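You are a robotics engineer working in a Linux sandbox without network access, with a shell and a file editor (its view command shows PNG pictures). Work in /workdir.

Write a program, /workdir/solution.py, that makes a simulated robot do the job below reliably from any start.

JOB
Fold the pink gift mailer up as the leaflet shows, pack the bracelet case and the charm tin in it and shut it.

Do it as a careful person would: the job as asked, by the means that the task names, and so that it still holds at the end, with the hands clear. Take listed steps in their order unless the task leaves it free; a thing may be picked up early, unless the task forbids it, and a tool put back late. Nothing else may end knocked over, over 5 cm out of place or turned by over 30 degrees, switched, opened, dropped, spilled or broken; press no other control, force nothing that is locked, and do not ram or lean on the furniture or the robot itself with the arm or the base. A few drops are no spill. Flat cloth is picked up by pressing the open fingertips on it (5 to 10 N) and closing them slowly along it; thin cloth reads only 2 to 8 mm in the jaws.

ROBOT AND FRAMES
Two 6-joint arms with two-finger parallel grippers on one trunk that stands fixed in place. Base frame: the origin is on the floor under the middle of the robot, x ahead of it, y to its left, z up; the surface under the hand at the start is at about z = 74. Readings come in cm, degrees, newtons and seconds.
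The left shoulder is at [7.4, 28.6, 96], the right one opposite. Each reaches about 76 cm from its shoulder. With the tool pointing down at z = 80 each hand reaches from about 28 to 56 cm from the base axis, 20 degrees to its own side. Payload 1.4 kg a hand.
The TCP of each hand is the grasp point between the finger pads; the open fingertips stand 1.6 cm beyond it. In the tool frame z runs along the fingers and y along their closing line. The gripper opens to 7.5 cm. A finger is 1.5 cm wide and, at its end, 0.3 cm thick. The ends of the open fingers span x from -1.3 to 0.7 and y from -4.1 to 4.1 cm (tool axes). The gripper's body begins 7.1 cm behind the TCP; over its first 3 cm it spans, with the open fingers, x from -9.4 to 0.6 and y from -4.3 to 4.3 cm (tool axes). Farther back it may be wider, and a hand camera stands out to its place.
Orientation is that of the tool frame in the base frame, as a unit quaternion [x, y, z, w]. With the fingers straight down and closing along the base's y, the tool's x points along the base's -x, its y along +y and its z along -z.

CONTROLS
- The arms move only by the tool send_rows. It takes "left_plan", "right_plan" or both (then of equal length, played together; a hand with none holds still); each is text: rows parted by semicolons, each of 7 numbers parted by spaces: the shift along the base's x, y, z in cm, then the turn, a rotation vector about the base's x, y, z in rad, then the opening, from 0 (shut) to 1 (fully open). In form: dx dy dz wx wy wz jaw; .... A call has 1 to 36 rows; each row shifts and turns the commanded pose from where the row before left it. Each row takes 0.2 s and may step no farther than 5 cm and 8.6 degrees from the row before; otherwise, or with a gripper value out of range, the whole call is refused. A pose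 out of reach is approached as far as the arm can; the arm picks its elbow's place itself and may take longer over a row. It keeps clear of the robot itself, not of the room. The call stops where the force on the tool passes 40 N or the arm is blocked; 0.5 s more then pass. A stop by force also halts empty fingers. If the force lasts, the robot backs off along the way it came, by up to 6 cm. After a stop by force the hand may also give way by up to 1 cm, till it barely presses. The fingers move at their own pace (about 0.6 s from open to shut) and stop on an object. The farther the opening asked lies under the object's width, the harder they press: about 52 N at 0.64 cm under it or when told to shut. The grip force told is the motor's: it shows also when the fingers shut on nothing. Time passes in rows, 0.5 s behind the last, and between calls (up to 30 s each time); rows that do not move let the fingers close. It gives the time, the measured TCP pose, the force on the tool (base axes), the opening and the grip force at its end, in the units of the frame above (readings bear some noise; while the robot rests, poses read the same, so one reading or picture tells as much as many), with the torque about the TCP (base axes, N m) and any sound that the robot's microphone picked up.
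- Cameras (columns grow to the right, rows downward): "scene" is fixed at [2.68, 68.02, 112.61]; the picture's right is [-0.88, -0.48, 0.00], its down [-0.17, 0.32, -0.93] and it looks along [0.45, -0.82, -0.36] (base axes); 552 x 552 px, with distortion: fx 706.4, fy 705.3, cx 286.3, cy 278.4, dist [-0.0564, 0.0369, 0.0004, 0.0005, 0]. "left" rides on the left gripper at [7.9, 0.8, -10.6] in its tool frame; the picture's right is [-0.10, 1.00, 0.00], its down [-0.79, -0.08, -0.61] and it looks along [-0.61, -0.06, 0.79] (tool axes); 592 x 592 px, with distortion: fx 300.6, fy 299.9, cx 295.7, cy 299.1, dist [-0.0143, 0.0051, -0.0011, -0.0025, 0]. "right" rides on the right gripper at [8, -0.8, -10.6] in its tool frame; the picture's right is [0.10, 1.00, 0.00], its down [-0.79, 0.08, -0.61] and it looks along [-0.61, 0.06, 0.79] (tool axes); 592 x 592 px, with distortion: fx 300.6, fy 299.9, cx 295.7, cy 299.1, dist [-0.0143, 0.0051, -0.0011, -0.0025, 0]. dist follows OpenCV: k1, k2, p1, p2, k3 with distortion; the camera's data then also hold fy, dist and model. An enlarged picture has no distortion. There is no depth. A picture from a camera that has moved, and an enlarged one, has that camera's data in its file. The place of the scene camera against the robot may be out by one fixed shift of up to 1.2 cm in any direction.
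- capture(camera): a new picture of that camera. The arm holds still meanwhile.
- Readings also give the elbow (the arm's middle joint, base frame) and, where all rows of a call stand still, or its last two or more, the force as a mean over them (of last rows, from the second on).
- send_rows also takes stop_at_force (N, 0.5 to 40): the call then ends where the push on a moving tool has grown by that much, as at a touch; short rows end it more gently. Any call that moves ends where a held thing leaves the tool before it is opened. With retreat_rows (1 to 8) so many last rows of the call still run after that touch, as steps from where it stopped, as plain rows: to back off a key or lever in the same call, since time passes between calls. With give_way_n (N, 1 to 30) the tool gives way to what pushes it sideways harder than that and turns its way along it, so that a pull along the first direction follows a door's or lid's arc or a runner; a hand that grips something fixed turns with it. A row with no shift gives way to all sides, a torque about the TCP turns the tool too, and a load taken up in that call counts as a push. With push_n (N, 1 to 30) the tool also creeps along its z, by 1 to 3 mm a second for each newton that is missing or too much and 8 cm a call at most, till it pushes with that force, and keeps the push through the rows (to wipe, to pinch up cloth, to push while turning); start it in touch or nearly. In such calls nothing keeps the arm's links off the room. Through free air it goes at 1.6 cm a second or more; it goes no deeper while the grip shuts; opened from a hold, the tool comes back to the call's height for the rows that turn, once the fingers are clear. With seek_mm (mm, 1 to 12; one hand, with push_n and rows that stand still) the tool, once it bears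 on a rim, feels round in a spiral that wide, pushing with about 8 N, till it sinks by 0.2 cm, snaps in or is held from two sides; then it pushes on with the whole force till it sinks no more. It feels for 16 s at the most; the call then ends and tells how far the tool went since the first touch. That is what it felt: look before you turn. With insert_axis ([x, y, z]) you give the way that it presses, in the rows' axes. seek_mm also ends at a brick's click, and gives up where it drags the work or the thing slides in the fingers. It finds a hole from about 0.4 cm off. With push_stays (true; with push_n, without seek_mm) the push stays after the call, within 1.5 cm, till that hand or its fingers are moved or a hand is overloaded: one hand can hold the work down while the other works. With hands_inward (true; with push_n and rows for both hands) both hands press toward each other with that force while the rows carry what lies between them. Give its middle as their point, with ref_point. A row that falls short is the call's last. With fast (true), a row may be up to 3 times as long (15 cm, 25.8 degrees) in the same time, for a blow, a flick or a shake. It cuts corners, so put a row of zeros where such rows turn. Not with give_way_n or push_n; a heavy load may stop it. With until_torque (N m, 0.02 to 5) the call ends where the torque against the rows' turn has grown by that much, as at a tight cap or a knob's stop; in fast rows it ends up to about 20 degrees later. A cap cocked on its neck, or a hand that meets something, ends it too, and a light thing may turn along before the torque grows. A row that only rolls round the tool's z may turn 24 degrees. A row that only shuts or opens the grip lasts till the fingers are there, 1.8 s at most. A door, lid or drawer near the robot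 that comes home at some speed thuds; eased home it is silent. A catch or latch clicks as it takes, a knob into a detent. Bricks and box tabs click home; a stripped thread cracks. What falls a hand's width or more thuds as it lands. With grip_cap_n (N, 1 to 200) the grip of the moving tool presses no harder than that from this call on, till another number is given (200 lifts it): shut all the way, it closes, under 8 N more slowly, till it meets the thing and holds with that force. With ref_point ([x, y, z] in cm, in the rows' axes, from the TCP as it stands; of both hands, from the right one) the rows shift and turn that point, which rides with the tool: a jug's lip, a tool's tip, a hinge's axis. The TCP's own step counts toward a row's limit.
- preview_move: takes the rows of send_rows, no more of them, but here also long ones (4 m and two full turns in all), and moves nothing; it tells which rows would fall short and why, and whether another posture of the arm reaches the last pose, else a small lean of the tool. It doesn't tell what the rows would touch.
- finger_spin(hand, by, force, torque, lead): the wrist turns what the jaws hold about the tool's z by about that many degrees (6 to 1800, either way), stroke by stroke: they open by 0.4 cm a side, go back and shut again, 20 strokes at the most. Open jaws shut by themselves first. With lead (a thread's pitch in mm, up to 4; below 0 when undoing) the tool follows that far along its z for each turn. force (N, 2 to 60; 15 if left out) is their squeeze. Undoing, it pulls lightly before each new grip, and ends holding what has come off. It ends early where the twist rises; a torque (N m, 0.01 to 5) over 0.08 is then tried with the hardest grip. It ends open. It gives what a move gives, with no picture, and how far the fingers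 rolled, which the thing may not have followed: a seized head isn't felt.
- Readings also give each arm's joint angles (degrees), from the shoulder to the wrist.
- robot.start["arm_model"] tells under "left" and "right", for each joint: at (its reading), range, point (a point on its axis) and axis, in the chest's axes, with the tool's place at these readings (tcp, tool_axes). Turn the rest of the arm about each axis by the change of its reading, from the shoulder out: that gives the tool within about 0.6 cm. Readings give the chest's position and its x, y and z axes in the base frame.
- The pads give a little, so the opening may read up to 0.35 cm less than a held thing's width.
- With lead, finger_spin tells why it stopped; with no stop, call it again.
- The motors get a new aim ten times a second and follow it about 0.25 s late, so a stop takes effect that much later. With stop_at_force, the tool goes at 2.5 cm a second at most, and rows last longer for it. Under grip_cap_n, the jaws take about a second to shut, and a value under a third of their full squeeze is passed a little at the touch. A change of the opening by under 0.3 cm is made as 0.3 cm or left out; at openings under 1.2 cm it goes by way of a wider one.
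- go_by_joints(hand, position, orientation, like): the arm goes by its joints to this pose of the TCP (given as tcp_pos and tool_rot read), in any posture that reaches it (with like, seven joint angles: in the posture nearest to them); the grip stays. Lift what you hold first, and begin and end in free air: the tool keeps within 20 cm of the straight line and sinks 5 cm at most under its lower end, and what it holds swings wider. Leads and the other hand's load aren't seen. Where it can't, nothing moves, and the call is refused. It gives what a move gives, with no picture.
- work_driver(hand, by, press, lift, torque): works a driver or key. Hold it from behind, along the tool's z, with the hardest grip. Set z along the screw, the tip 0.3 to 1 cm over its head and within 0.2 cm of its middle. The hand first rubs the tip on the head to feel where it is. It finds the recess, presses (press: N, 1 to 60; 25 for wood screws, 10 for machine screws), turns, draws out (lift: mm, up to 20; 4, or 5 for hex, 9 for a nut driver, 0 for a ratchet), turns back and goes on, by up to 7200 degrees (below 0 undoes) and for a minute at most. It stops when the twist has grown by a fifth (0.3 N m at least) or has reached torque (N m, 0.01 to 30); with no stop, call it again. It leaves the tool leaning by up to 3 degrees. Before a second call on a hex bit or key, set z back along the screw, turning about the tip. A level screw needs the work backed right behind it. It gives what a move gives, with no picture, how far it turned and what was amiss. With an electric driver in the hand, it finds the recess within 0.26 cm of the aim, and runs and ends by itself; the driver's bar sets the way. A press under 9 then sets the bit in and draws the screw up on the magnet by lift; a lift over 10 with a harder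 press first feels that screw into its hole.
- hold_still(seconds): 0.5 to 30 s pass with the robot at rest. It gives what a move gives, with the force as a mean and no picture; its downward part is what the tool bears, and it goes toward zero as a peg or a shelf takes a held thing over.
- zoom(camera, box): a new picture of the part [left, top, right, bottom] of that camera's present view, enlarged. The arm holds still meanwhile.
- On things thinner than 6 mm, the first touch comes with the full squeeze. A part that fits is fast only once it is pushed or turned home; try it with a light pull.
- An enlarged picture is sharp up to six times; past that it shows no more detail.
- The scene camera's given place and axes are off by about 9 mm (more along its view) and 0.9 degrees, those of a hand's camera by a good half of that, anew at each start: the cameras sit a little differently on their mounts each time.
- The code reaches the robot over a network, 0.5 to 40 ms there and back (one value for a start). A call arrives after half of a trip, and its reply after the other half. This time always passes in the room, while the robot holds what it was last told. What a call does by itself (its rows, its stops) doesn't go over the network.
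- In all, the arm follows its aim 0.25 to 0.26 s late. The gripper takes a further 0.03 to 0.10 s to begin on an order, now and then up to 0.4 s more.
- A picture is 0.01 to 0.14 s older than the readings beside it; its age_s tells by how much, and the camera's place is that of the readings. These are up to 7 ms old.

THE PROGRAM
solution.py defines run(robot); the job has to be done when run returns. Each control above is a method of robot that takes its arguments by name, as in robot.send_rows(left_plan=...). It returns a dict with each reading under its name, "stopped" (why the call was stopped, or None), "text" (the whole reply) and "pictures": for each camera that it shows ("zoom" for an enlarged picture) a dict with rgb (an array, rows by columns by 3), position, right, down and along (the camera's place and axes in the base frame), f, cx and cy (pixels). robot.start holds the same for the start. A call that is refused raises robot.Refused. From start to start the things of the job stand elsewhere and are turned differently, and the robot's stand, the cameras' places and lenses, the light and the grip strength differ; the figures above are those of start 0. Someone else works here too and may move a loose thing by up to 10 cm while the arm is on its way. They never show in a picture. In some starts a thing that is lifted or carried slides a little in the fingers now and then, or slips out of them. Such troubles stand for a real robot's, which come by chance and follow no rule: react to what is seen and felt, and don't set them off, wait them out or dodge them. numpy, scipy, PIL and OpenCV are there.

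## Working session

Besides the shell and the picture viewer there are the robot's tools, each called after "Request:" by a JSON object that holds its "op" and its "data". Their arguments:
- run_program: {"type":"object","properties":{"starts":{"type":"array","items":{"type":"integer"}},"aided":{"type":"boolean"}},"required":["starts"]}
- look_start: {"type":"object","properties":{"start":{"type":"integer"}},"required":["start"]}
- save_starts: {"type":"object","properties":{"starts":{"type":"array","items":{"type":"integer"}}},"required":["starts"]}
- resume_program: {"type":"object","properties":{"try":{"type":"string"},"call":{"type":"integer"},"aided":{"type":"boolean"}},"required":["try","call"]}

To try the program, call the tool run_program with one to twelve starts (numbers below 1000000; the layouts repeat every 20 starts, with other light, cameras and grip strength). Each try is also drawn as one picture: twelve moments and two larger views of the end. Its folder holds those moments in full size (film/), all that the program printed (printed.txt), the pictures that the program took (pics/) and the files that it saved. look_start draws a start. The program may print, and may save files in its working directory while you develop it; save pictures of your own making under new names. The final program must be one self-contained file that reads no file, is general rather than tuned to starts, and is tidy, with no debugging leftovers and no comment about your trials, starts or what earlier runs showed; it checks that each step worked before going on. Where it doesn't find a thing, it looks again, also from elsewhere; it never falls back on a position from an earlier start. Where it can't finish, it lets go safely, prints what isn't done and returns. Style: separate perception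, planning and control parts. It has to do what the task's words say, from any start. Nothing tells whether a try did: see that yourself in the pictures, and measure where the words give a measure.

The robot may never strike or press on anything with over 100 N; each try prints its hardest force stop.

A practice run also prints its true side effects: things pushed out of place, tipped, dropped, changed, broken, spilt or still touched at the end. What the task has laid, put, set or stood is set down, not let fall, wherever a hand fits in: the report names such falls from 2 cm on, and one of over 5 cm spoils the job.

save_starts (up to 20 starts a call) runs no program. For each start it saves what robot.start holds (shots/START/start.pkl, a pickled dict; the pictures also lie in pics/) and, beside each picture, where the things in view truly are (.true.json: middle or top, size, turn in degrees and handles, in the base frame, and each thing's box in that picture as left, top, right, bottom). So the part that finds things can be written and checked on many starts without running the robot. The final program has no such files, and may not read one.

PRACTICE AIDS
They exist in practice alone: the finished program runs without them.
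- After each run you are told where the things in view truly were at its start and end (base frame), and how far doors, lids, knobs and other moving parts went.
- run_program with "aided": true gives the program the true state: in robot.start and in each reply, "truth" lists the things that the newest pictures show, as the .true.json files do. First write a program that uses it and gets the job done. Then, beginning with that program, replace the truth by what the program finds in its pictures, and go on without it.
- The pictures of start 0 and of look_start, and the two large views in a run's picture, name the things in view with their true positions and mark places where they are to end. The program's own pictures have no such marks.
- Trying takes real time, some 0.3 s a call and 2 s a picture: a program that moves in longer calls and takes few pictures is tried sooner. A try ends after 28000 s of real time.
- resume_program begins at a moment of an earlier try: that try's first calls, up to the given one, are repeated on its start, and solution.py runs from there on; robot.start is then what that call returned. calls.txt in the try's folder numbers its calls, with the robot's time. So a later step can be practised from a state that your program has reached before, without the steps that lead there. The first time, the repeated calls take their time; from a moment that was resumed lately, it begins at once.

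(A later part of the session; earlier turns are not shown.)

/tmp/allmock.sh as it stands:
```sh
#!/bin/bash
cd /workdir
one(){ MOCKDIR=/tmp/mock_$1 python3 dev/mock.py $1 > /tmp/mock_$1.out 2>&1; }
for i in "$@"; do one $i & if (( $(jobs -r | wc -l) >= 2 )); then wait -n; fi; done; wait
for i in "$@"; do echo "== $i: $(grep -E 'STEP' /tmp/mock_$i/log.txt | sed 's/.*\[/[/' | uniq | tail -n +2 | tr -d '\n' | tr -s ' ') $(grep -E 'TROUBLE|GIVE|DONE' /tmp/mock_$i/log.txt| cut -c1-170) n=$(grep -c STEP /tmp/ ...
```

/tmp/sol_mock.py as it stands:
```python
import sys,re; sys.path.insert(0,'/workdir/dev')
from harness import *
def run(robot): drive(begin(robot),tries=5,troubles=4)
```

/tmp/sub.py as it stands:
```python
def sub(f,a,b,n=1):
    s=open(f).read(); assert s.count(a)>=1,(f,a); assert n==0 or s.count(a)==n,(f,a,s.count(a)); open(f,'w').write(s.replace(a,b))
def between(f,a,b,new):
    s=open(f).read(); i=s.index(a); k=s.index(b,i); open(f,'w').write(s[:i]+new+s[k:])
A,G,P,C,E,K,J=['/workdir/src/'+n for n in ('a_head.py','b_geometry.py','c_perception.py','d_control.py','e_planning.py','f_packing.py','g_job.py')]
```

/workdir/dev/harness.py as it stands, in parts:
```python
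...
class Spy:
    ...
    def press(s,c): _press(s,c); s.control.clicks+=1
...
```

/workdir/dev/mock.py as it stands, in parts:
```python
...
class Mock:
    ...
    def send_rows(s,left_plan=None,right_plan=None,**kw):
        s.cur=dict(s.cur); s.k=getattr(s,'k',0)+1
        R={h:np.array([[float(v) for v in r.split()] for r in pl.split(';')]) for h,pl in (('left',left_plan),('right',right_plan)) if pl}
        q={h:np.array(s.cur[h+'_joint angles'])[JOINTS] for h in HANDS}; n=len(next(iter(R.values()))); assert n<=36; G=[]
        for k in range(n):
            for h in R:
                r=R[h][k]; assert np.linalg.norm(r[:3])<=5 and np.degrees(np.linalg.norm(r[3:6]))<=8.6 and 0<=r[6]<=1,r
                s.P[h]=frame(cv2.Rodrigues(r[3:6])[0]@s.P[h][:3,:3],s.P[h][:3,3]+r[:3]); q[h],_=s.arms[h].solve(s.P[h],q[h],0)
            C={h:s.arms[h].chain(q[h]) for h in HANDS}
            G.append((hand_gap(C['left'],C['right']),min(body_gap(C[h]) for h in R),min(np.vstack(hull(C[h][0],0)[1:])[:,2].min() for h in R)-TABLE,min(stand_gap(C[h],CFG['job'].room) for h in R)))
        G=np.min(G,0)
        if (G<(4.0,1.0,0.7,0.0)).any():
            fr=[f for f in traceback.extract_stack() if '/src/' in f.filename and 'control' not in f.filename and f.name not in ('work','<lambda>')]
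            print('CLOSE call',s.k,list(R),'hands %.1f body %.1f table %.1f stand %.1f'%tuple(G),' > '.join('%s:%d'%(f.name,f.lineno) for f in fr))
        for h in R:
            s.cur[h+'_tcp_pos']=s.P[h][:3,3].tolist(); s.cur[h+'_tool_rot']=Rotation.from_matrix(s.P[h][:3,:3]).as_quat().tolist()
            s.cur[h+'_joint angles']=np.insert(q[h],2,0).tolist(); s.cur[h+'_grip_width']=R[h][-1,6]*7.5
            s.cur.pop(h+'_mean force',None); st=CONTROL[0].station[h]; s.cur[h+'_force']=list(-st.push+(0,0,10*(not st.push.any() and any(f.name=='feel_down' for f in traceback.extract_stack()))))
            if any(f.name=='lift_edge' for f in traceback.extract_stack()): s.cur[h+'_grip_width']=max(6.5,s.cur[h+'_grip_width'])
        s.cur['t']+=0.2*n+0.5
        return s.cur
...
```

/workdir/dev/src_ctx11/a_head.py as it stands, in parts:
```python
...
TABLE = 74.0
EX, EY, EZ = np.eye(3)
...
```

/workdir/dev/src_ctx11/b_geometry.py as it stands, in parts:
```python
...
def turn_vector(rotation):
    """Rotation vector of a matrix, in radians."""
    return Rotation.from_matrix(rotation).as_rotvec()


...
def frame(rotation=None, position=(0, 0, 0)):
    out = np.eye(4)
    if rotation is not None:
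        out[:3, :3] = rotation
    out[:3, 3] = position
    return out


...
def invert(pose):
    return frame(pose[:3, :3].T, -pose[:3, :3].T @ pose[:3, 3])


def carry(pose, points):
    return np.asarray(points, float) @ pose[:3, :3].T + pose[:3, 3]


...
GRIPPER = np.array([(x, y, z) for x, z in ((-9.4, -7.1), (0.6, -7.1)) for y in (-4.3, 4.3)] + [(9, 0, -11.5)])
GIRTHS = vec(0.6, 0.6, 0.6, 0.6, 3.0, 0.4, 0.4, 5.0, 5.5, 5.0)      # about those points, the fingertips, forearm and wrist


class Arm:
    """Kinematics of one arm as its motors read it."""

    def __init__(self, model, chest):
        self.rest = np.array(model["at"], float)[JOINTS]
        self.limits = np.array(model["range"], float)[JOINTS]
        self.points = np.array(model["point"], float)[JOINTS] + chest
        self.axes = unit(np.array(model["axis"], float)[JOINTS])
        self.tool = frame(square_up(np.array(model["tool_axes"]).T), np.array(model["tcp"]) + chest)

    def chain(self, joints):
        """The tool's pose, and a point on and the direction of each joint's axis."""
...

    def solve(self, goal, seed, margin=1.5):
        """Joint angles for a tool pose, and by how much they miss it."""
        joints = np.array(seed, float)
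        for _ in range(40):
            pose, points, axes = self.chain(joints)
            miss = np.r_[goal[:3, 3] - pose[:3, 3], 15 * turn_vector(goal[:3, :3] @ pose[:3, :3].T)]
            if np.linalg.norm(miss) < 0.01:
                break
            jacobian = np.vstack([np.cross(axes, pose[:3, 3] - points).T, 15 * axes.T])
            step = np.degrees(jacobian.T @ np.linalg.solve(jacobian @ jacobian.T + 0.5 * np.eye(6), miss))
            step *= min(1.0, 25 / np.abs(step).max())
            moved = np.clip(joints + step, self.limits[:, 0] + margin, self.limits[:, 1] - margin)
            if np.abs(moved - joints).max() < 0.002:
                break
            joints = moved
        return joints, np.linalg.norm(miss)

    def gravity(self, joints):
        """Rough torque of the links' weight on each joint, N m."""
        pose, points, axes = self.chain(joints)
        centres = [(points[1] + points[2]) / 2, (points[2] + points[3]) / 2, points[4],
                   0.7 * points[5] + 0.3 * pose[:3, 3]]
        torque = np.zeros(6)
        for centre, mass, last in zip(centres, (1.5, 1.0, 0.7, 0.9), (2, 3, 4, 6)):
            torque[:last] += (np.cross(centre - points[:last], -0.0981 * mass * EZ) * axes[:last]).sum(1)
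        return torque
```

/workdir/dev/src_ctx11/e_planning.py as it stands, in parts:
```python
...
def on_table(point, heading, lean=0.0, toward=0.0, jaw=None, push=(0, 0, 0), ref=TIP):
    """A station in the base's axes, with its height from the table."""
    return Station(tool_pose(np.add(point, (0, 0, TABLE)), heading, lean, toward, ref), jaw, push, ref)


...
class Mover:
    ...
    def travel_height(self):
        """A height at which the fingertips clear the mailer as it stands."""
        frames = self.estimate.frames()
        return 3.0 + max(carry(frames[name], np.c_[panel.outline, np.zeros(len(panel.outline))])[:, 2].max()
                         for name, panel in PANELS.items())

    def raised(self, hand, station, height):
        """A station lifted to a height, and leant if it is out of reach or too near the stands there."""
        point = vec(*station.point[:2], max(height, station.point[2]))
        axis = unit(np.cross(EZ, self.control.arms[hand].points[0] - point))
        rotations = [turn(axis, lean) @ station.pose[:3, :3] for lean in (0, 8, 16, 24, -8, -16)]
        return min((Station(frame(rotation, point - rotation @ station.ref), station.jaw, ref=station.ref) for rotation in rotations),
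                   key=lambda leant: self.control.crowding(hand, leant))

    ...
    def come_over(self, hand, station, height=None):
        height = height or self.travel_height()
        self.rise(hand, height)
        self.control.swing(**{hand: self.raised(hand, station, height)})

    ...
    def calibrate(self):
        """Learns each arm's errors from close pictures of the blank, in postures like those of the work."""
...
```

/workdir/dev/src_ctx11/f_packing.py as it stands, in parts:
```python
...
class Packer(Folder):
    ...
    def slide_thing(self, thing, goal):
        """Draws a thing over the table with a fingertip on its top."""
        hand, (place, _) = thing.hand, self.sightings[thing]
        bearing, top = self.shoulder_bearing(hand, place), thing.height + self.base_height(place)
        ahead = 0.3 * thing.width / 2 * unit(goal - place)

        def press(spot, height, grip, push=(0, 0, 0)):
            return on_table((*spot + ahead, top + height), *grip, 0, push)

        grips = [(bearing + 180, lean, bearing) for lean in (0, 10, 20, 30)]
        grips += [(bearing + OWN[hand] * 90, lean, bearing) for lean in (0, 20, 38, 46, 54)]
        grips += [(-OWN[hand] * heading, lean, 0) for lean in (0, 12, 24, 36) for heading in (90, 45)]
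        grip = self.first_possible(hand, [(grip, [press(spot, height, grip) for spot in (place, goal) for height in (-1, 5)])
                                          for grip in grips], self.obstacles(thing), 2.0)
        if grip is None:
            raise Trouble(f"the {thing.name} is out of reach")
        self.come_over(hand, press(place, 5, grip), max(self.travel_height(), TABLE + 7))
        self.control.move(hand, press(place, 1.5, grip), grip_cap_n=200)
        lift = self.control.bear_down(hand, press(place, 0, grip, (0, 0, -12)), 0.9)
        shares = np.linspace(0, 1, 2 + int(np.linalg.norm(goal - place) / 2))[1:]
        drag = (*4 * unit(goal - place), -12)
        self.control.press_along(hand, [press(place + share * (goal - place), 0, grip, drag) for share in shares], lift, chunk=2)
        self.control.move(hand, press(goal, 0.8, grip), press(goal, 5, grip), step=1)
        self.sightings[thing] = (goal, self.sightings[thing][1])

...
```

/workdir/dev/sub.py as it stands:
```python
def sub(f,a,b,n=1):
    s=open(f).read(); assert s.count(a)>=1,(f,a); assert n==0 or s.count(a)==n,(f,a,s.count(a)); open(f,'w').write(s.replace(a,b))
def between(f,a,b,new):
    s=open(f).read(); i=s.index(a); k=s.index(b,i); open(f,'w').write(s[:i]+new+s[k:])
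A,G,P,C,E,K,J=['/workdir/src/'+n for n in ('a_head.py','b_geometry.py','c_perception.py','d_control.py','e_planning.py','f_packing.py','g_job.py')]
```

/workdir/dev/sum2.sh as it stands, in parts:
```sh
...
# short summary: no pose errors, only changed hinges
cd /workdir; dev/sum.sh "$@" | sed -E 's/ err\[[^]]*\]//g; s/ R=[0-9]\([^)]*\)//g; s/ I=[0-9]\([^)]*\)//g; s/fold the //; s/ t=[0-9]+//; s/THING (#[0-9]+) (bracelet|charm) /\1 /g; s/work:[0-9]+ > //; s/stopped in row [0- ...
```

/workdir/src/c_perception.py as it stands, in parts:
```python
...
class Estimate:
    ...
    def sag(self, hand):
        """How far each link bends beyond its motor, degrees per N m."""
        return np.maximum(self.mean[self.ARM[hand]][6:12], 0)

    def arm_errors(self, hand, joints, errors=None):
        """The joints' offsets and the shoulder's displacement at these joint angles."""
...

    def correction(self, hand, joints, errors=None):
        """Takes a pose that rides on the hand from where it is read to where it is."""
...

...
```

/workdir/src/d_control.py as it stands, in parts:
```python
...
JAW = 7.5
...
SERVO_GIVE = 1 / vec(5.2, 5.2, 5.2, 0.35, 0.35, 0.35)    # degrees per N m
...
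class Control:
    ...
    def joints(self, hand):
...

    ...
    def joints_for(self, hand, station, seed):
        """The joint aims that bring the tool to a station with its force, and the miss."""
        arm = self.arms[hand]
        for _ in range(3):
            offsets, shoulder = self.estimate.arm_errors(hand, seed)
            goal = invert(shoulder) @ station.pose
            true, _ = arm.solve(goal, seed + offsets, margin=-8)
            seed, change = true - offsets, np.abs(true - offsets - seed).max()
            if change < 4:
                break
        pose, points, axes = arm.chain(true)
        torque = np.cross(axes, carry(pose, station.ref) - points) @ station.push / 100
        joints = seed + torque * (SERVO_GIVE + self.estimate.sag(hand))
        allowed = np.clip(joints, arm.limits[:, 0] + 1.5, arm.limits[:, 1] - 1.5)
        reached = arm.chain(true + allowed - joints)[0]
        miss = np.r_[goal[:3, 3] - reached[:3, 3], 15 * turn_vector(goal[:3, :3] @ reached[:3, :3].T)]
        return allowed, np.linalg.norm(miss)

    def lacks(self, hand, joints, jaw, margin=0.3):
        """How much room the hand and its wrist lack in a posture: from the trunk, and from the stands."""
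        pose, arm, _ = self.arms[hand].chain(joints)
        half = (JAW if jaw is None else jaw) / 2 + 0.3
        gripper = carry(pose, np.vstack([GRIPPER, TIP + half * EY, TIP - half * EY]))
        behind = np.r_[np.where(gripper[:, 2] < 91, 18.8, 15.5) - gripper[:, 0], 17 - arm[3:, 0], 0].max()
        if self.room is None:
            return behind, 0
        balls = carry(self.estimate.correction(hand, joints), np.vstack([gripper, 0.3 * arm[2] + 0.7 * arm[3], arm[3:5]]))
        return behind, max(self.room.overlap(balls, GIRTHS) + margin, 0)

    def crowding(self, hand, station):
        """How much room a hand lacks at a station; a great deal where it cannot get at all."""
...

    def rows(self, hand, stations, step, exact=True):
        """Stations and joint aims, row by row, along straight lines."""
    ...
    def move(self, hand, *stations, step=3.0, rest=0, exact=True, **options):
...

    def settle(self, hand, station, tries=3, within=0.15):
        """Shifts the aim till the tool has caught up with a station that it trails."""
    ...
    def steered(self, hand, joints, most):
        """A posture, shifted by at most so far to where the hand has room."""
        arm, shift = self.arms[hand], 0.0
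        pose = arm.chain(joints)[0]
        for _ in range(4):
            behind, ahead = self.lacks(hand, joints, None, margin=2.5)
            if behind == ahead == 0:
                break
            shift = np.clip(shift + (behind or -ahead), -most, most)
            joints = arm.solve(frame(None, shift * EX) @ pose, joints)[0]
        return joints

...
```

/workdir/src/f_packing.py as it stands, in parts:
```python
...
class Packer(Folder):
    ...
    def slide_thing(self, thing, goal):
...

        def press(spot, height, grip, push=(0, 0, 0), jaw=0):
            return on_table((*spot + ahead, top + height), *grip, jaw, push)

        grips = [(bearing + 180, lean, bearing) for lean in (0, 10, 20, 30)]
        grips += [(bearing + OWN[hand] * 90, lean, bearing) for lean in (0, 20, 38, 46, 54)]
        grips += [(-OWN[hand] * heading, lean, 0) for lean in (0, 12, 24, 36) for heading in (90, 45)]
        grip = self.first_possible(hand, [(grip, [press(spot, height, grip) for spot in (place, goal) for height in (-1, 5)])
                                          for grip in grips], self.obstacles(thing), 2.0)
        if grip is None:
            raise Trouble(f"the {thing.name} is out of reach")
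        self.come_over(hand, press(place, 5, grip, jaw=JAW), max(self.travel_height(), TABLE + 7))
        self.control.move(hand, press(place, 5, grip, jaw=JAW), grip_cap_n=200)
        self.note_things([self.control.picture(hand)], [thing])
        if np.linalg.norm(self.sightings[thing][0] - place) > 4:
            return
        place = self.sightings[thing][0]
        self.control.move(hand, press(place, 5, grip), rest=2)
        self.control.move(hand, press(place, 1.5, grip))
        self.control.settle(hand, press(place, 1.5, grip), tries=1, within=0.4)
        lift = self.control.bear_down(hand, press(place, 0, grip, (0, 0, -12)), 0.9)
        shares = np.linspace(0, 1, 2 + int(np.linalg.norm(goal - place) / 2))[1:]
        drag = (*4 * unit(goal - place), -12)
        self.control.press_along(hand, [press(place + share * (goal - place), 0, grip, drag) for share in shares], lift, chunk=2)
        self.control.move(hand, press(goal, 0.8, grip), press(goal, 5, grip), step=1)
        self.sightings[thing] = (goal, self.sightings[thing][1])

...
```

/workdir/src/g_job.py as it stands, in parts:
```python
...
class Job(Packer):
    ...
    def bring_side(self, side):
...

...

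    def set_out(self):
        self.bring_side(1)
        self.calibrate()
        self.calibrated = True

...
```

```bash
cd /workdir; awk '/STEP.*pack the bracelet/{n++} n>=1' runs/065_start0/log.txt | sed -E 's/box [^|]*//; s/the force on the tool passed its limit at//; s/\(the readings[^[]*//' | cut -c1-230 | head -50; grep -n "STOP" runs/065_start0/log.txt | cut -c1-150
```

```text
STEP #698 pack the bracelet case  t=1243 [39.1  7.3  1. ]
  #699 park:115  r[-10.6 -45. 18.1] lag[0.3 0.1 0.1] F[4. -1. 1.] | 
  #700 come_over:107  l[5. 3.9 9. ] lag[-0. 0.4 0.1] F[-6. 4. -0.] | 
  #701 slide_mailer:145  l[4.7 4. 2.3] lag[-0.3 0.5 0.4] F[-1. 1. 3.] | 
  #702 slide_mailer:146  l[5.2 3.5 1.8] lag[-0. 0.5 0.2] F[-7. 3. 1.] | 
  #703 slide_mailer:147  l[5. 3.9 1.4] lag[0. 0.4 0.1] F[1. -1. 1.] | 
  #704 slide_mailer:147  l[5.1 3.8 1.2] lag[0.1 0.3 0.2] F[-2. 2. 2.] | 
  #705 slide_mailer:147  l[5.1 3.7 0.9] lag[0.1 0.2 0.2] F[0. -0. 2.] | 
  #706 slide_mailer:147  l[5.1 3.8 0.6] lag[0.1 0.3 0.2] F[0. -1. 2.] | 
  #707 slide_mailer:147  l[5.1 3.7 0.3] lag[0.1 0.2 0.2] F[0. -1. 2.] | 
  #708 slide_mailer:147  l[5.1 3.7 0.2] lag[0.1 0.2 0.4] F[-5. 3. 7.] | 
  #709 slide_mailer:147  l[5.1 3.7 0.2] lag[0.1 0.2 0.7] F[0. -1. 12.] | 
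  #710 slide_mailer:147  l[5.1 3.8 0.1] lag[0.1 0.3 -0.3] F[-2. 1. 12.] | 
  #711 come_over:107  r[3.7 -24.3 9. ] lag[-0.3 -0.3 0.1] F[-6. -1. 0.] | 
  #712 slide_mailer:145  r[3.7 -24.2 2.2] lag[-0.3 -0.2 0.3] F[-0. -1. 2.] | 
  #713 slide_mailer:146  r[4.1 -24. 1.8] lag[-0.1 -0.2 0.2] F[-6. -1. 2.] | 
  #714 slide_mailer:147  r[4. -24.2 1.5] lag[0. -0.2 0.2] F[0. 1. 2.] | 
  #715 slide_mailer:147  r[4. -24.2 1.3] lag[-0. -0.2 0.3] F[-1. 1. 4.] | 
  #716 slide_mailer:147  r[4. -24.2 1. ] lag[0. -0.2 0.3] F[-4. 1. 3.] | 
  #717 slide_mailer:147  r[4. -24.2 0.7] lag[0. -0.2 0.3] F[-4. -1. 2.] | 
  #718 slide_mailer:147  r[4.1 -24.2 0.5] lag[0.1 -0.2 0.4] F[1. 2. 5.] | 
  #719 slide_mailer:147  r[4. -24.2 0.4] lag[0. -0.2 0.6] F[-6. -1. 12.] | 
  #720 slide_mailer:147  r[4. -24.3 0.3] lag[-0. -0.3 -0.2] F[3. 1. 10.] | 
  #721 slide_mailer:150  l[4.4 2.7 0.2] lag[0.2 0.4 -0.2] F[4. 3. 11.] r[3.1 -25.1 0.3] lag[0.3 0. -0.3] F[5. 5. 11.] | 
  #722 slide_mailer:150  l[3.7 1.8 0.2] lag[0.2 0.3 -0.2] F[5. 2. 10.] r[2.2 -25.8 0.3] lag[0.3 0.1 -0.3] F[6. 6. 10.] | 
  #723 slide_mailer:153  l[3.6 1.5 1. ] lag[0.1 0. -0.3] F[1. -1. -4.] r[1.9 -26. 1.2] lag[-0. -0.1 -0.1] F[4. 1. -2.] | 
  #724 slide_mailer:153  l[3.6 1.5 3.9] lag[0. 0. -0.4] F[2. -1. -4.] r[2. -25.9 4.2] lag[0.1 -0. -0.1] F[-0. -0. -4.] | 
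  #725 rise:102  l[4.8 2.9 8.4] lag[0.2 -0. -0.5] F[1. -1. -3.] | 
  #726 rise:102  r[4. -24.5 11.8] lag[0.6 -0. -0.1] F[1. 0. -3.] | 
  #727 park:115  r[-8.5 -44. 18. ] lag[0.5 -0. 0. ] F[4. -1. 2.] | 
  #728 picture_from:170  l[0.4 -2.8 2.7] lag[0.4 0.2 -0.3] F[1. 1. -2.] | 
  #730 picture_from:170  l[1. -3.2 3.1] lag[0. -0.2 0.1] F[-7. 6. -3.] | 
LOOK #731 left ok pose[37.8  5.9 -0.3] err[-0.2 -0.2  0.7] fBE=92(+1.4) nBE=92(+3.6)
  #732 park:115  l[-8.9 32.1 17.9] lag[0.1 0. -0.1] F[5. 1. 0.] | 
  #733 picture_from:170  r[18. -54.7 1.2] lag[0.5 -0.1 0.2] F[-9. 3. -2.] | 
THING #734 bracelet case [ 55.  -49.4] err[ 0.4 -0.1] 0 tilt0
  #735 come_over:107  r[16.4 -54.8 9.3] lag[-0.3 0.2 0.4] F[-0. 1. 3.] | 
  #736 slide_thing:83  r[17.6 -55.3 6.9] lag[0.9 -0.3 0.1] F[-5. 2. 1.] | 
THING #737 bracelet case [ 53.1 -48.8] err[-1.5  0.5] 0 tilt0
  #738 slide_thing:88  r[14.6 -54.4 6.9] lag[-0.2 -0.1 0.1] F[-3. 2. -1.] | 
  #739 slide_thing:89  r[14.5 -54.3 3.7] lag[-0.3 -0. 0.4] F[-2. 1. 2.] | 
  #740 slide_thing:90  r[14.8 -54.4 3.4] lag[-0.2 -0.1 0.4] F[-11. 4. 1.] | 
  #741 slide_thing:91  r[14.8 -54.4 3.1] lag[-0. -0.1 0.4] F[3. -0. 2.] | 
  #742 slide_thing:91  r[14.8 -54.4 2.9] lag[0. -0.1 0.5] F[-5. 3. 2.] | 
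  #743 slide_thing:91  r[14.8 -54.3 2.6] lag[0. -0. 0.5] F[-1. 0. 3.] | 
  #744 slide_thing:91  r[14.8 -54.3 2.3] lag[-0. -0. 0.5] F[1. -0. 2.] | 
  #745 slide_thing:91  r[14.8 -54.4 2. ] lag[-0. -0. 0.5] F[1. -0. 3.] | 
  #746 slide_thing:91  r[14.8 -54.3 1.9] lag[-0. -0. 0.7] F[6. -3. 10.] | 
  #747 slide_thing:91  r[14.7 -54.3 1.8] lag[-0.1 -0. -0.3] F[6. -2. 13.] | 
  #748 slide_thing:94  r[8.7 -52.1 0.8] lag[-2.6 1. -1.3] F[9. -3. -2.] | 
412:  STOP 444 stopped in row 2 (left hand): the held thing left the tool; the commanded pose is now the  [-1.8, 1.1, 0.9] [-1.3, -0.9, 5.1]
414:  STOP 446 stopped in row 4 (left hand): the held thing left the tool; the commanded pose is now the  [0.0, -0.6, 1.4] [-0.2, 0.4, 1.4]
723:  STOP 764 stopped in row 6 (right hand): the force on the tool passed its limit at 47 N (the reading [0.9, 0.1, -0.8] [5.1, -1.4, 4.5]
728:  STOP 767 stopped in row 5 (right hand): the force on the tool passed its limit at 50 N (the reading [0.4, -0.3, 0.3] [0.2, -0.1, -0.9]
```

```bash
cd /workdir; sed -n 703,790p runs/065_start0/log.txt | sed -E 's/box [^|]*//; s/the force on the tool passed its limit at//; s/\(the readings[^[]*//' | grep -v "slide_thing:91" | cut -c1-200 | head -60
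```

```text
  #748 slide_thing:94  r[8.7 -52.1 0.8] lag[-2.6 1. -1.3] F[9. -3. -2.] | 
  #749 slide_thing:94  r[5.2 -51. 0.6] lag[-2.5 1. -1.2] F[6. -2. -2.] | 
  #750 slide_thing:94  r[1.8 -49.7 0.6] lag[-2.4 1.1 -0.9] F[6. -2. -2.] | 
  #751 slide_thing:94  r[-1.7 -48.6 0.4] lag[-2.4 1. -0.7] F[4. -0. -2.] | 
  #752 slide_thing:95  r[0.9 -49.7 6.8] lag[0.3 -0. -0. ] F[-0. 0. -4.] | 
STEP #752 pack the bracelet case  t=1312 [37.8  5.9 -0.3]
  #753 rise:102  r[1. -49.7 9. ] lag[0.4 -0.1 0.1] F[0. 0. -3.] | 
  #754 picture_from:170  r[2.2 -50.1 1.2] lag[0.8 -0.2 0.2] F[-8. 2. -1.] | 
THING #755 bracelet case [ 54.4 -48.9] err[ 0.2 -0. ] 0 tilt0
  #756 picture_from:170  r[16.6 -54.5 1.1] lag[-0.2 0.2 0.1] F[-9. 4. -1.] | 
THING #757 bracelet case [ 54.8 -48.8] err[0.6 0.1] 0 tilt0
  #758 come_over:107  r[16.5 -54.5 9. ] lag[0. -0.1 0.1] F[3. -1. -2.] | 
  #759 slide_thing:83  r[16. -54.4 6.7] lag[-0.4 0. -0.1] F[-3. 2. -2.] | 
THING #760 bracelet case [ 55.7 -49.1] err[ 1.5 -0.2] -0 tilt0
  TEXT 761 right hand out of reach, approached as far as the arm can: row 1 (row 1: the arm can't take that pose from this posture; short by 0.4 cm and 0.0 degrees)
  #761 slide_thing:88  r[17.4 -54.8 7.1] lag[-0. 0. -0.] F[-3. 0. 2.] | 
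TROUBLE #761 a move was cut short: right hand out of reach, approached as far as the arm can work:224 > <lambda>:213 > fill:160 > pack:238 > slide_thing:88 > move:199 > play:192
  #762 back_off:138  r[17. -54.6 6.7] lag[-0.4 0.1 -0.4] F[4. -2. -1.] | 
  #763 back_off:139  r[16.6 -54.4 10.4] lag[-0.1 0.1 -0.6] F[-1. 0. -1.] | 
STEP #763 find the mailer again  t=1324 [37.8  5.9 -0.3]
  STOP 764 stopped in row 6 (right hand):  47 N (the reading [0.9, 0.1, -0.8] [5.1, -1.4, 4.5]
  #764 rise:102  r[14.2 -53.3 2. ] lag[0. 0. 0.] F[5. -1. 4.] | 
TROUBLE #764 a move was cut short: stopped in row 6 (right hand):  47 N (the readi work:224 > find_mailer:232 > pictures_of_table:202 > park:113 > rise:102 > move:199 > play:192
  #765 back_off:138  r[14.2 -53.3 2.1] lag[0. -0. 0.1] F[-3. 1. 2.] | 
  #766 back_off:139  r[14.3 -53.2 5.9] lag[0.2 0.1 -0.1] F[-2. 1. 3.] | 
  STOP 767 stopped in row 5 (right hand):  50 N (the reading [0.4, -0.3, 0.3] [0.2, -0.1, -0.9]
  #767 rise:102  r[10.7 -52. -0.7] lag[-0. 0. -0.] F[0. -0. -1.] | 
STEP #767 find the mailer again  t=1331 [37.8  5.9 -0.3]
  #768 rise:102  r[11.1 -52.2 11.7] lag[0.3 -0.2 -0.2] F[0. 1. -2.] | 
  #771 park:115  l[-9. 32.1 17.9] lag[0. -0. -0.1] F[3. 0. 0.] r[-8.8 -43.7 18. ] lag[-0.2 0.2 -0. ] F[3. -1. 1.] | 
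  #772 picture_from:170  l[4.2 4.1 18.1] lag[0.1 -0. 0.1] F[-9. 4. -3.] | 
  #774 picture_from:170  l[-7.9 0.3 18. ] lag[-0.1 0.2 0. ] F[5. -5. 0.] | 
  #776 picture_from:170  l[1.9 18.1 18. ] lag[-0.2 -0. -0. ] F[8. -2. 1.] | 
  #778 picture_from:170  l[0.1 45.9 18.1] lag[0.1 -0.2 0.1] F[-6. -3. -2.] | 
  #780 park:115  l[-9.2 32. 18. ] lag[-0.2 -0.1 0. ] F[3. 1. -0.] | 
  #781 picture_from:170  r[4.4 -15.8 18. ] lag[0.1 0.1 -0. ] F[-8. -5. -2.] | 
  #783 picture_from:170  r[-8. -12.2 17.9] lag[-0.3 -0.3 -0.1] F[5. 4. 1.] | 
  #785 picture_from:170  r[2. -29.7 17.8] lag[-0.3 0.2 -0.2] F[6. 3. 1.] | 
  #787 picture_from:170  r[0.6 -57.9 18.1] lag[0.1 0. 0.1] F[-6. 5. -1.] | 
  #789 park:115  r[-8.8 -43.9 18. ] lag[-0.2 -0. 0. ] F[5. -2. 2.] | 
LOOK #789 right ok pose[38.   5.9 -0.4] err[ 0.  -0.2  0.6] Fl=66(+0.3) fBE=92(+0.9?) fW=94(+0.1) nBE=92(+0.9?) nW=94(-3.9)
  #790 picture_from:170  l[0. 0.2 3. ] lag[0. 0.2 0. ] F[1. -1. 3.] | 
  #792 picture_from:170  l[0.8 -0.1 3. ] lag[-0.2 -0.1 0. ] F[-7. 4. -1.] | 
LOOK #793 left ok pose[37.9  5.8 -0.3] err[-0.1 -0.3  0.7] Fl=66(+4.2) fBE=92(+2.4) fW=94(+0.2?) nBE=92(+3.0) nW=94(-0.4)
  #794 park:115  l[-9. 31.9 17.8] lag[0.1 -0.2 -0.2] F[3. 1. 2.] | 
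  #795 picture_from:170  r[-0.2 -16.3 3. ] lag[-0.2 -0.3 -0. ] F[-5. -2. -1.] | 
  #797 picture_from:170  r[0.5 -16. 3.1] lag[-0.5 0. 0.1] F[-7. -4. -2.] | 
LOOK #798 right ok pose[38.1  5.9 -0.5] err[ 0.1 -0.2  0.5]
STEP #798 pack the bracelet case  t=1392 [38.1  5.9 -0.5]
  #799 picture_from:170  r[18.6 -54.8 1.2] lag[0.5 0. 0.2] F[-12. 4. -4.] | 
THING #800 bracelet case [ 54.7 -48.7] err[0.4 0. ] 1 tilt0
  #801 come_over:107  r[16.6 -54.2 9.1] lag[0.2 -0. 0.2] F[-9. 3. 2.] | 
  #802 slide_thing:83  r[15.8 -53.9 6.8] lag[-0.6 0.2 0. ] F[1. -1. 1.] | 
THING #803 bracelet case [ 55.1 -48.8] err[ 0.8 -0.1] 1 tilt0
  #804 slide_thing:88  r[16.6 -54.2 6.6] lag[-0.1 0.1 -0.2] F[-4. 2. 1.] | 
  #805 slide_thing:89  r[16.4 -54.1 3.6] lag[-0.3 0.2 0.3] F[-1. -0. 2.] | 
  #806 slide_thing:90  r[17. -54.3 3.2] lag[0.1 0.1 0.1] F[-11. 4. 1.] | 
  #816 slide_thing:94  r[13.1 -53.1 1.8] lag[0.1 0.1 -0.5] F[7. -1. 12.] | 
  #817 slide_thing:94  r[9.2 -52.1 1.8] lag[-0.2 0.2 -0.5] F[6. -2. 11.] | 
  #818 slide_thing:94  r[5.8 -51.2 1.8] lag[0. 0. -0.5] F[8. -1. 12.] | 
```

```bash
cd /workdir; cat > /tmp/q.py <<'EOF'
import sys; sys.path.insert(0,'/workdir/dev')
from harness import *
j=pickle.load(open('/workdir/runs/065_start0/ck_763.pkl','rb'))['obj']; c=j.control
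h='right'; now=c.station[h]; print(c.aimed[h],c.joints(h),now.point, j.travel_height())
st=j.raised(h,now,j.travel_height()+3); print(st.point,c.crowding(h,st))
for s,q in c.rows(h,[st],3.0,False): print(s.point,q,carry(c.estimate.correction(h,q)@c.arms[h].chain(q)[0],TIP))
print(c.arms[h].limits.T)
EOF
python3 /tmp/q.py
```

```text
[-20.71  73.62  13.38  83.79  90.68  -3.57] [-20.7  72.6  16.8  81.9  90.6  -3.5] [ 54.24 -48.72  85.07] 82.89497684726221
[ 54.24 -48.72  85.89] 0
[ 54.24 -48.72  85.48] [-20.69  86.26   3.5   86.5   90.73  -3.56] [ 53.2  -48.34  78.22]
[ 54.24 -48.72  85.89] [-20.67 116.5    3.5   86.5   90.78  -3.56] [ 38.69 -42.93  55.89]
[[-148.  -88.    2.  -88.    2. -118.]
 [ 173.  118.  175.   88.  178.  118.]]
```

```bash
cd /workdir; grep -n "\.solve(" src/*.py dev/*.py | grep -v linalg | cut -c1-160; cat > /tmp/e.py <<'EOF'
import sys; sys.path.insert(0,'/workdir/dev')
from sub import *
between(G,"    def solve(self, goal, seed","    def gravity(self",'''    def allowed(self, joints):
        return np.clip(joints, self.limits[:, 0] + 1.5, self.limits[:, 1] - 1.5)

    def solve(self, goal, seed, offsets=0.0):
        """The joint angles that bring the tool to a pose, or as near to it as their ranges allow."""
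        joints = self.allowed(seed)
        for _ in range(40):
            pose, points, axes = self.chain(joints + offsets)
            miss = pose_error(goal, pose)
            if np.linalg.norm(miss) < 0.01:
                break
            jacobian = np.vstack([np.cross(axes, pose[:3, 3] - points).T, LEVER * axes.T])
            for _ in range(3):
                step = np.degrees(jacobian.T @ np.linalg.solve(jacobian @ jacobian.T + 0.5 * np.eye(6), miss))
                stuck = (self.allowed(joints + step) == joints) & jacobian.any(0)
                if not stuck.any():
                    break
                jacobian[:, stuck] = 0
            joints, before = self.allowed(joints + step * min(1.0, 25 / (np.abs(step).max() + 1e-9))), joints
            if np.abs(joints - before).max() < 0.002:
                break
        return joints

''')
sub(G,'''class Arm:
    """Kinematics''','''LEVER = 15.0        # the length, in cm, that counts as much as a turn of one radian


def pose_error(goal, pose):
    return np.r_[goal[:3, 3] - pose[:3, 3], LEVER * turn_vector(goal[:3, :3] @ pose[:3, :3].T)]


class Arm:
    """Kinematics''')
sub(G,'''forearm and wrist


LEVER''','''forearm and wrist
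LEVER''')
between(C,"        for _ in range(3):\n            offsets, shoulder = self.estimate.arm_errors(hand, seed)","    def lacks(self",'''        for _ in range(3):
            offsets, shoulder = self.estimate.arm_errors(hand, seed)
            goal = invert(shoulder) @ station.pose
            seed, before = arm.solve(goal, seed, offsets), seed
            if np.abs(seed - before).max() < 4:
                break
        pose, points, axes = arm.chain(seed + offsets)
        torque = np.cross(axes, carry(pose, station.ref) - points) @ station.push / 100
        give = torque * (SERVO_GIVE + self.estimate.sag(hand))
        joints = arm.allowed(seed + give)
        return joints, np.linalg.norm(pose_error(goal, arm.chain(joints - give + offsets)[0]))

''')
sub(C,"arm.solve(frame(None, shift * EX) @ pose, joints)[0]","arm.solve(frame(None, shift * EX) @ pose, joints)")
sub('/workdir/dev/mock.py',"q[h],_=s.arms[h].solve(s.P[h],q[h],0)","q[h]=s.arms[h].solve(s.P[h],q[h])")
# slide_thing: back to the far view
sub(K,"""        def press(spot, height, grip, push=(0, 0, 0), jaw=0):
            return on_table((*spot + ahead, top + height), *grip, jaw, push)
""","""        def press(spot, height, grip, push=(0, 0, 0)):
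            return on_table((*spot + ahead, top + height), *grip, 0, push)
""")
between(K,"        self.come_over(hand, press(place, 5, grip, jaw=JAW)","        self.control.settle(hand, press(place, 1.5, grip)","""        self.come_over(hand, press(place, 5, grip), max(self.travel_height(), TABLE + 7))
        self.control.move(hand, press(place, 1.5, grip), grip_cap_n=200)
""")
sub(J,"""    def set_out(self):
        self.bring_side(1)
""","""    def set_out(self):
        self.calibrate()
        self.bring_side(1)
""")
EOF
python3 /tmp/e.py; python3 /tmp/q.py
```

```text
src/d_control.py:100:            true, _ = arm.solve(goal, seed + offsets, margin=-8)
src/d_control.py:229:            joints = arm.solve(frame(None, shift * EX) @ pose, joints)[0]
dev/clear.py:24:        q,m=arms['right'].solve(p,arms['right'].rest)
dev/fitbody.py:6:    q,m=arms['right'].solve(p,arms['right'].rest)
dev/fitclear.py:13:    q,m=arms['right'].solve(p,arms['right'].rest)
dev/fitclear2.py:9:    q,m=arms['right'].solve(p,arms['right'].rest)
dev/fitclear3.py:8:    q,m=arms['right'].solve(p,arms['right'].rest)
dev/fittrunk.py:8:    p=P[int(m.group(1))-1].copy(); p[0,3]+=min(float(m.group(3)),0.7); q,miss=arms[h].solve(P[0],arms[h].rest); q,miss=arms[h].solve(p,q,0)
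dev/mock.py:31:                s.P[h]=frame(cv2.Rodrigues(r[3:6])[0]@s.P[h][:3,:3],s.P[h][:3,3]+r[:3]); q[h],_=s.arms[h].solve(s.P[h],q[h],0)
dev/reach.py:8:        q,m=A[h].solve(P,A[h].rest+[0,0,0,0,0,s6])
[-20.71  73.62  13.38  83.79  90.68  -3.57] [-20.7  72.6  16.8  81.9  90.6  -3.5] [ 54.24 -48.72  85.07] 82.89497684726221
[ 54.24 -48.72  85.89] 0
[ 54.24 -48.72  85.48] [-20.69  78.06   3.5   86.5   90.72  -3.57] [ 55.06 -49.03  85.39]
[ 54.24 -48.72  85.89] [-20.67  77.36   3.5   86.5   90.78  -3.57] [ 55.18 -49.07  86.01]
[[-148.  -88.    2.  -88.    2. -118.]
 [ 173.  118.  175.   88.  178.  118.]]
```

```bash
cd /workdir; ls; wc -l src/*; ls dev; cat dev/allmock.sh
```

```text
dev
pics
runs
shots
solution.py
src
start0
    24 src/a_head.py
   201 src/b_geometry.py
   612 src/c_perception.py
   281 src/d_control.py
   539 src/e_planning.py
   246 src/f_packing.py
   238 src/g_job.py
  2141 total
__pycache__
allmock.sh
armerr.py
bench.py
brief.sh
cam0.py
clear.py
feas.py
fitbody.py
fitclear.py
fitclear2.py
fitclear3.py
fittrunk.py
flat0.py
geo.py
harness.py
last.sh
layouts.py
lib0.py
liftstats.py
meas.py
mock.py
mont.py
ortho.py
probe_shut.py
reach.py
regress.py
relook.py
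roomview.py
scan_near.py
src_ctx10
src_ctx11
src_ctx5
src_ctx8
src_ctx9
stiff.py
sub.py
sum.sh
sum2.sh
thingbench.py
tips0.py
#!/bin/bash
cd /workdir
one(){ SOL=/tmp/sol_mock.py MOCKDIR=/tmp/mock_$1 python3 dev/mock.py $1 > /tmp/mock_$1.out 2>&1; }
for i in "$@"; do one $i & if (( $(jobs -r | wc -l) >= 2 )); then wait -n; fi; done; wait
for i in "$@"; do echo "== $i: $(grep -E 'STEP' /tmp/mock_$i/log.txt | sed 's/.*\[/[/' | uniq | tail -n +2 | tr -d '\n' | tr -s ' ') $(grep -E 'TROUBLE|GIVE|DONE' /tmp/mock_$i/log.txt| cut -c1-170) n=$(grep -c STEP /tmp/mock_$i/log.txt)"; awk '/CLOSE/{for(i=1;i<=NF;i++){if($i=="hands")h=$(i+1); if($i=="body")b=$(i+1); if($i=="table")t=$(i+1); if($i=="stand")s=$(i+1)} if(h<3.5||b<0.5||t<0.7||s<0)print} /Error|Traceback/{print}' /tmp/mock_$i.out | head -${NL:-3}; done
```

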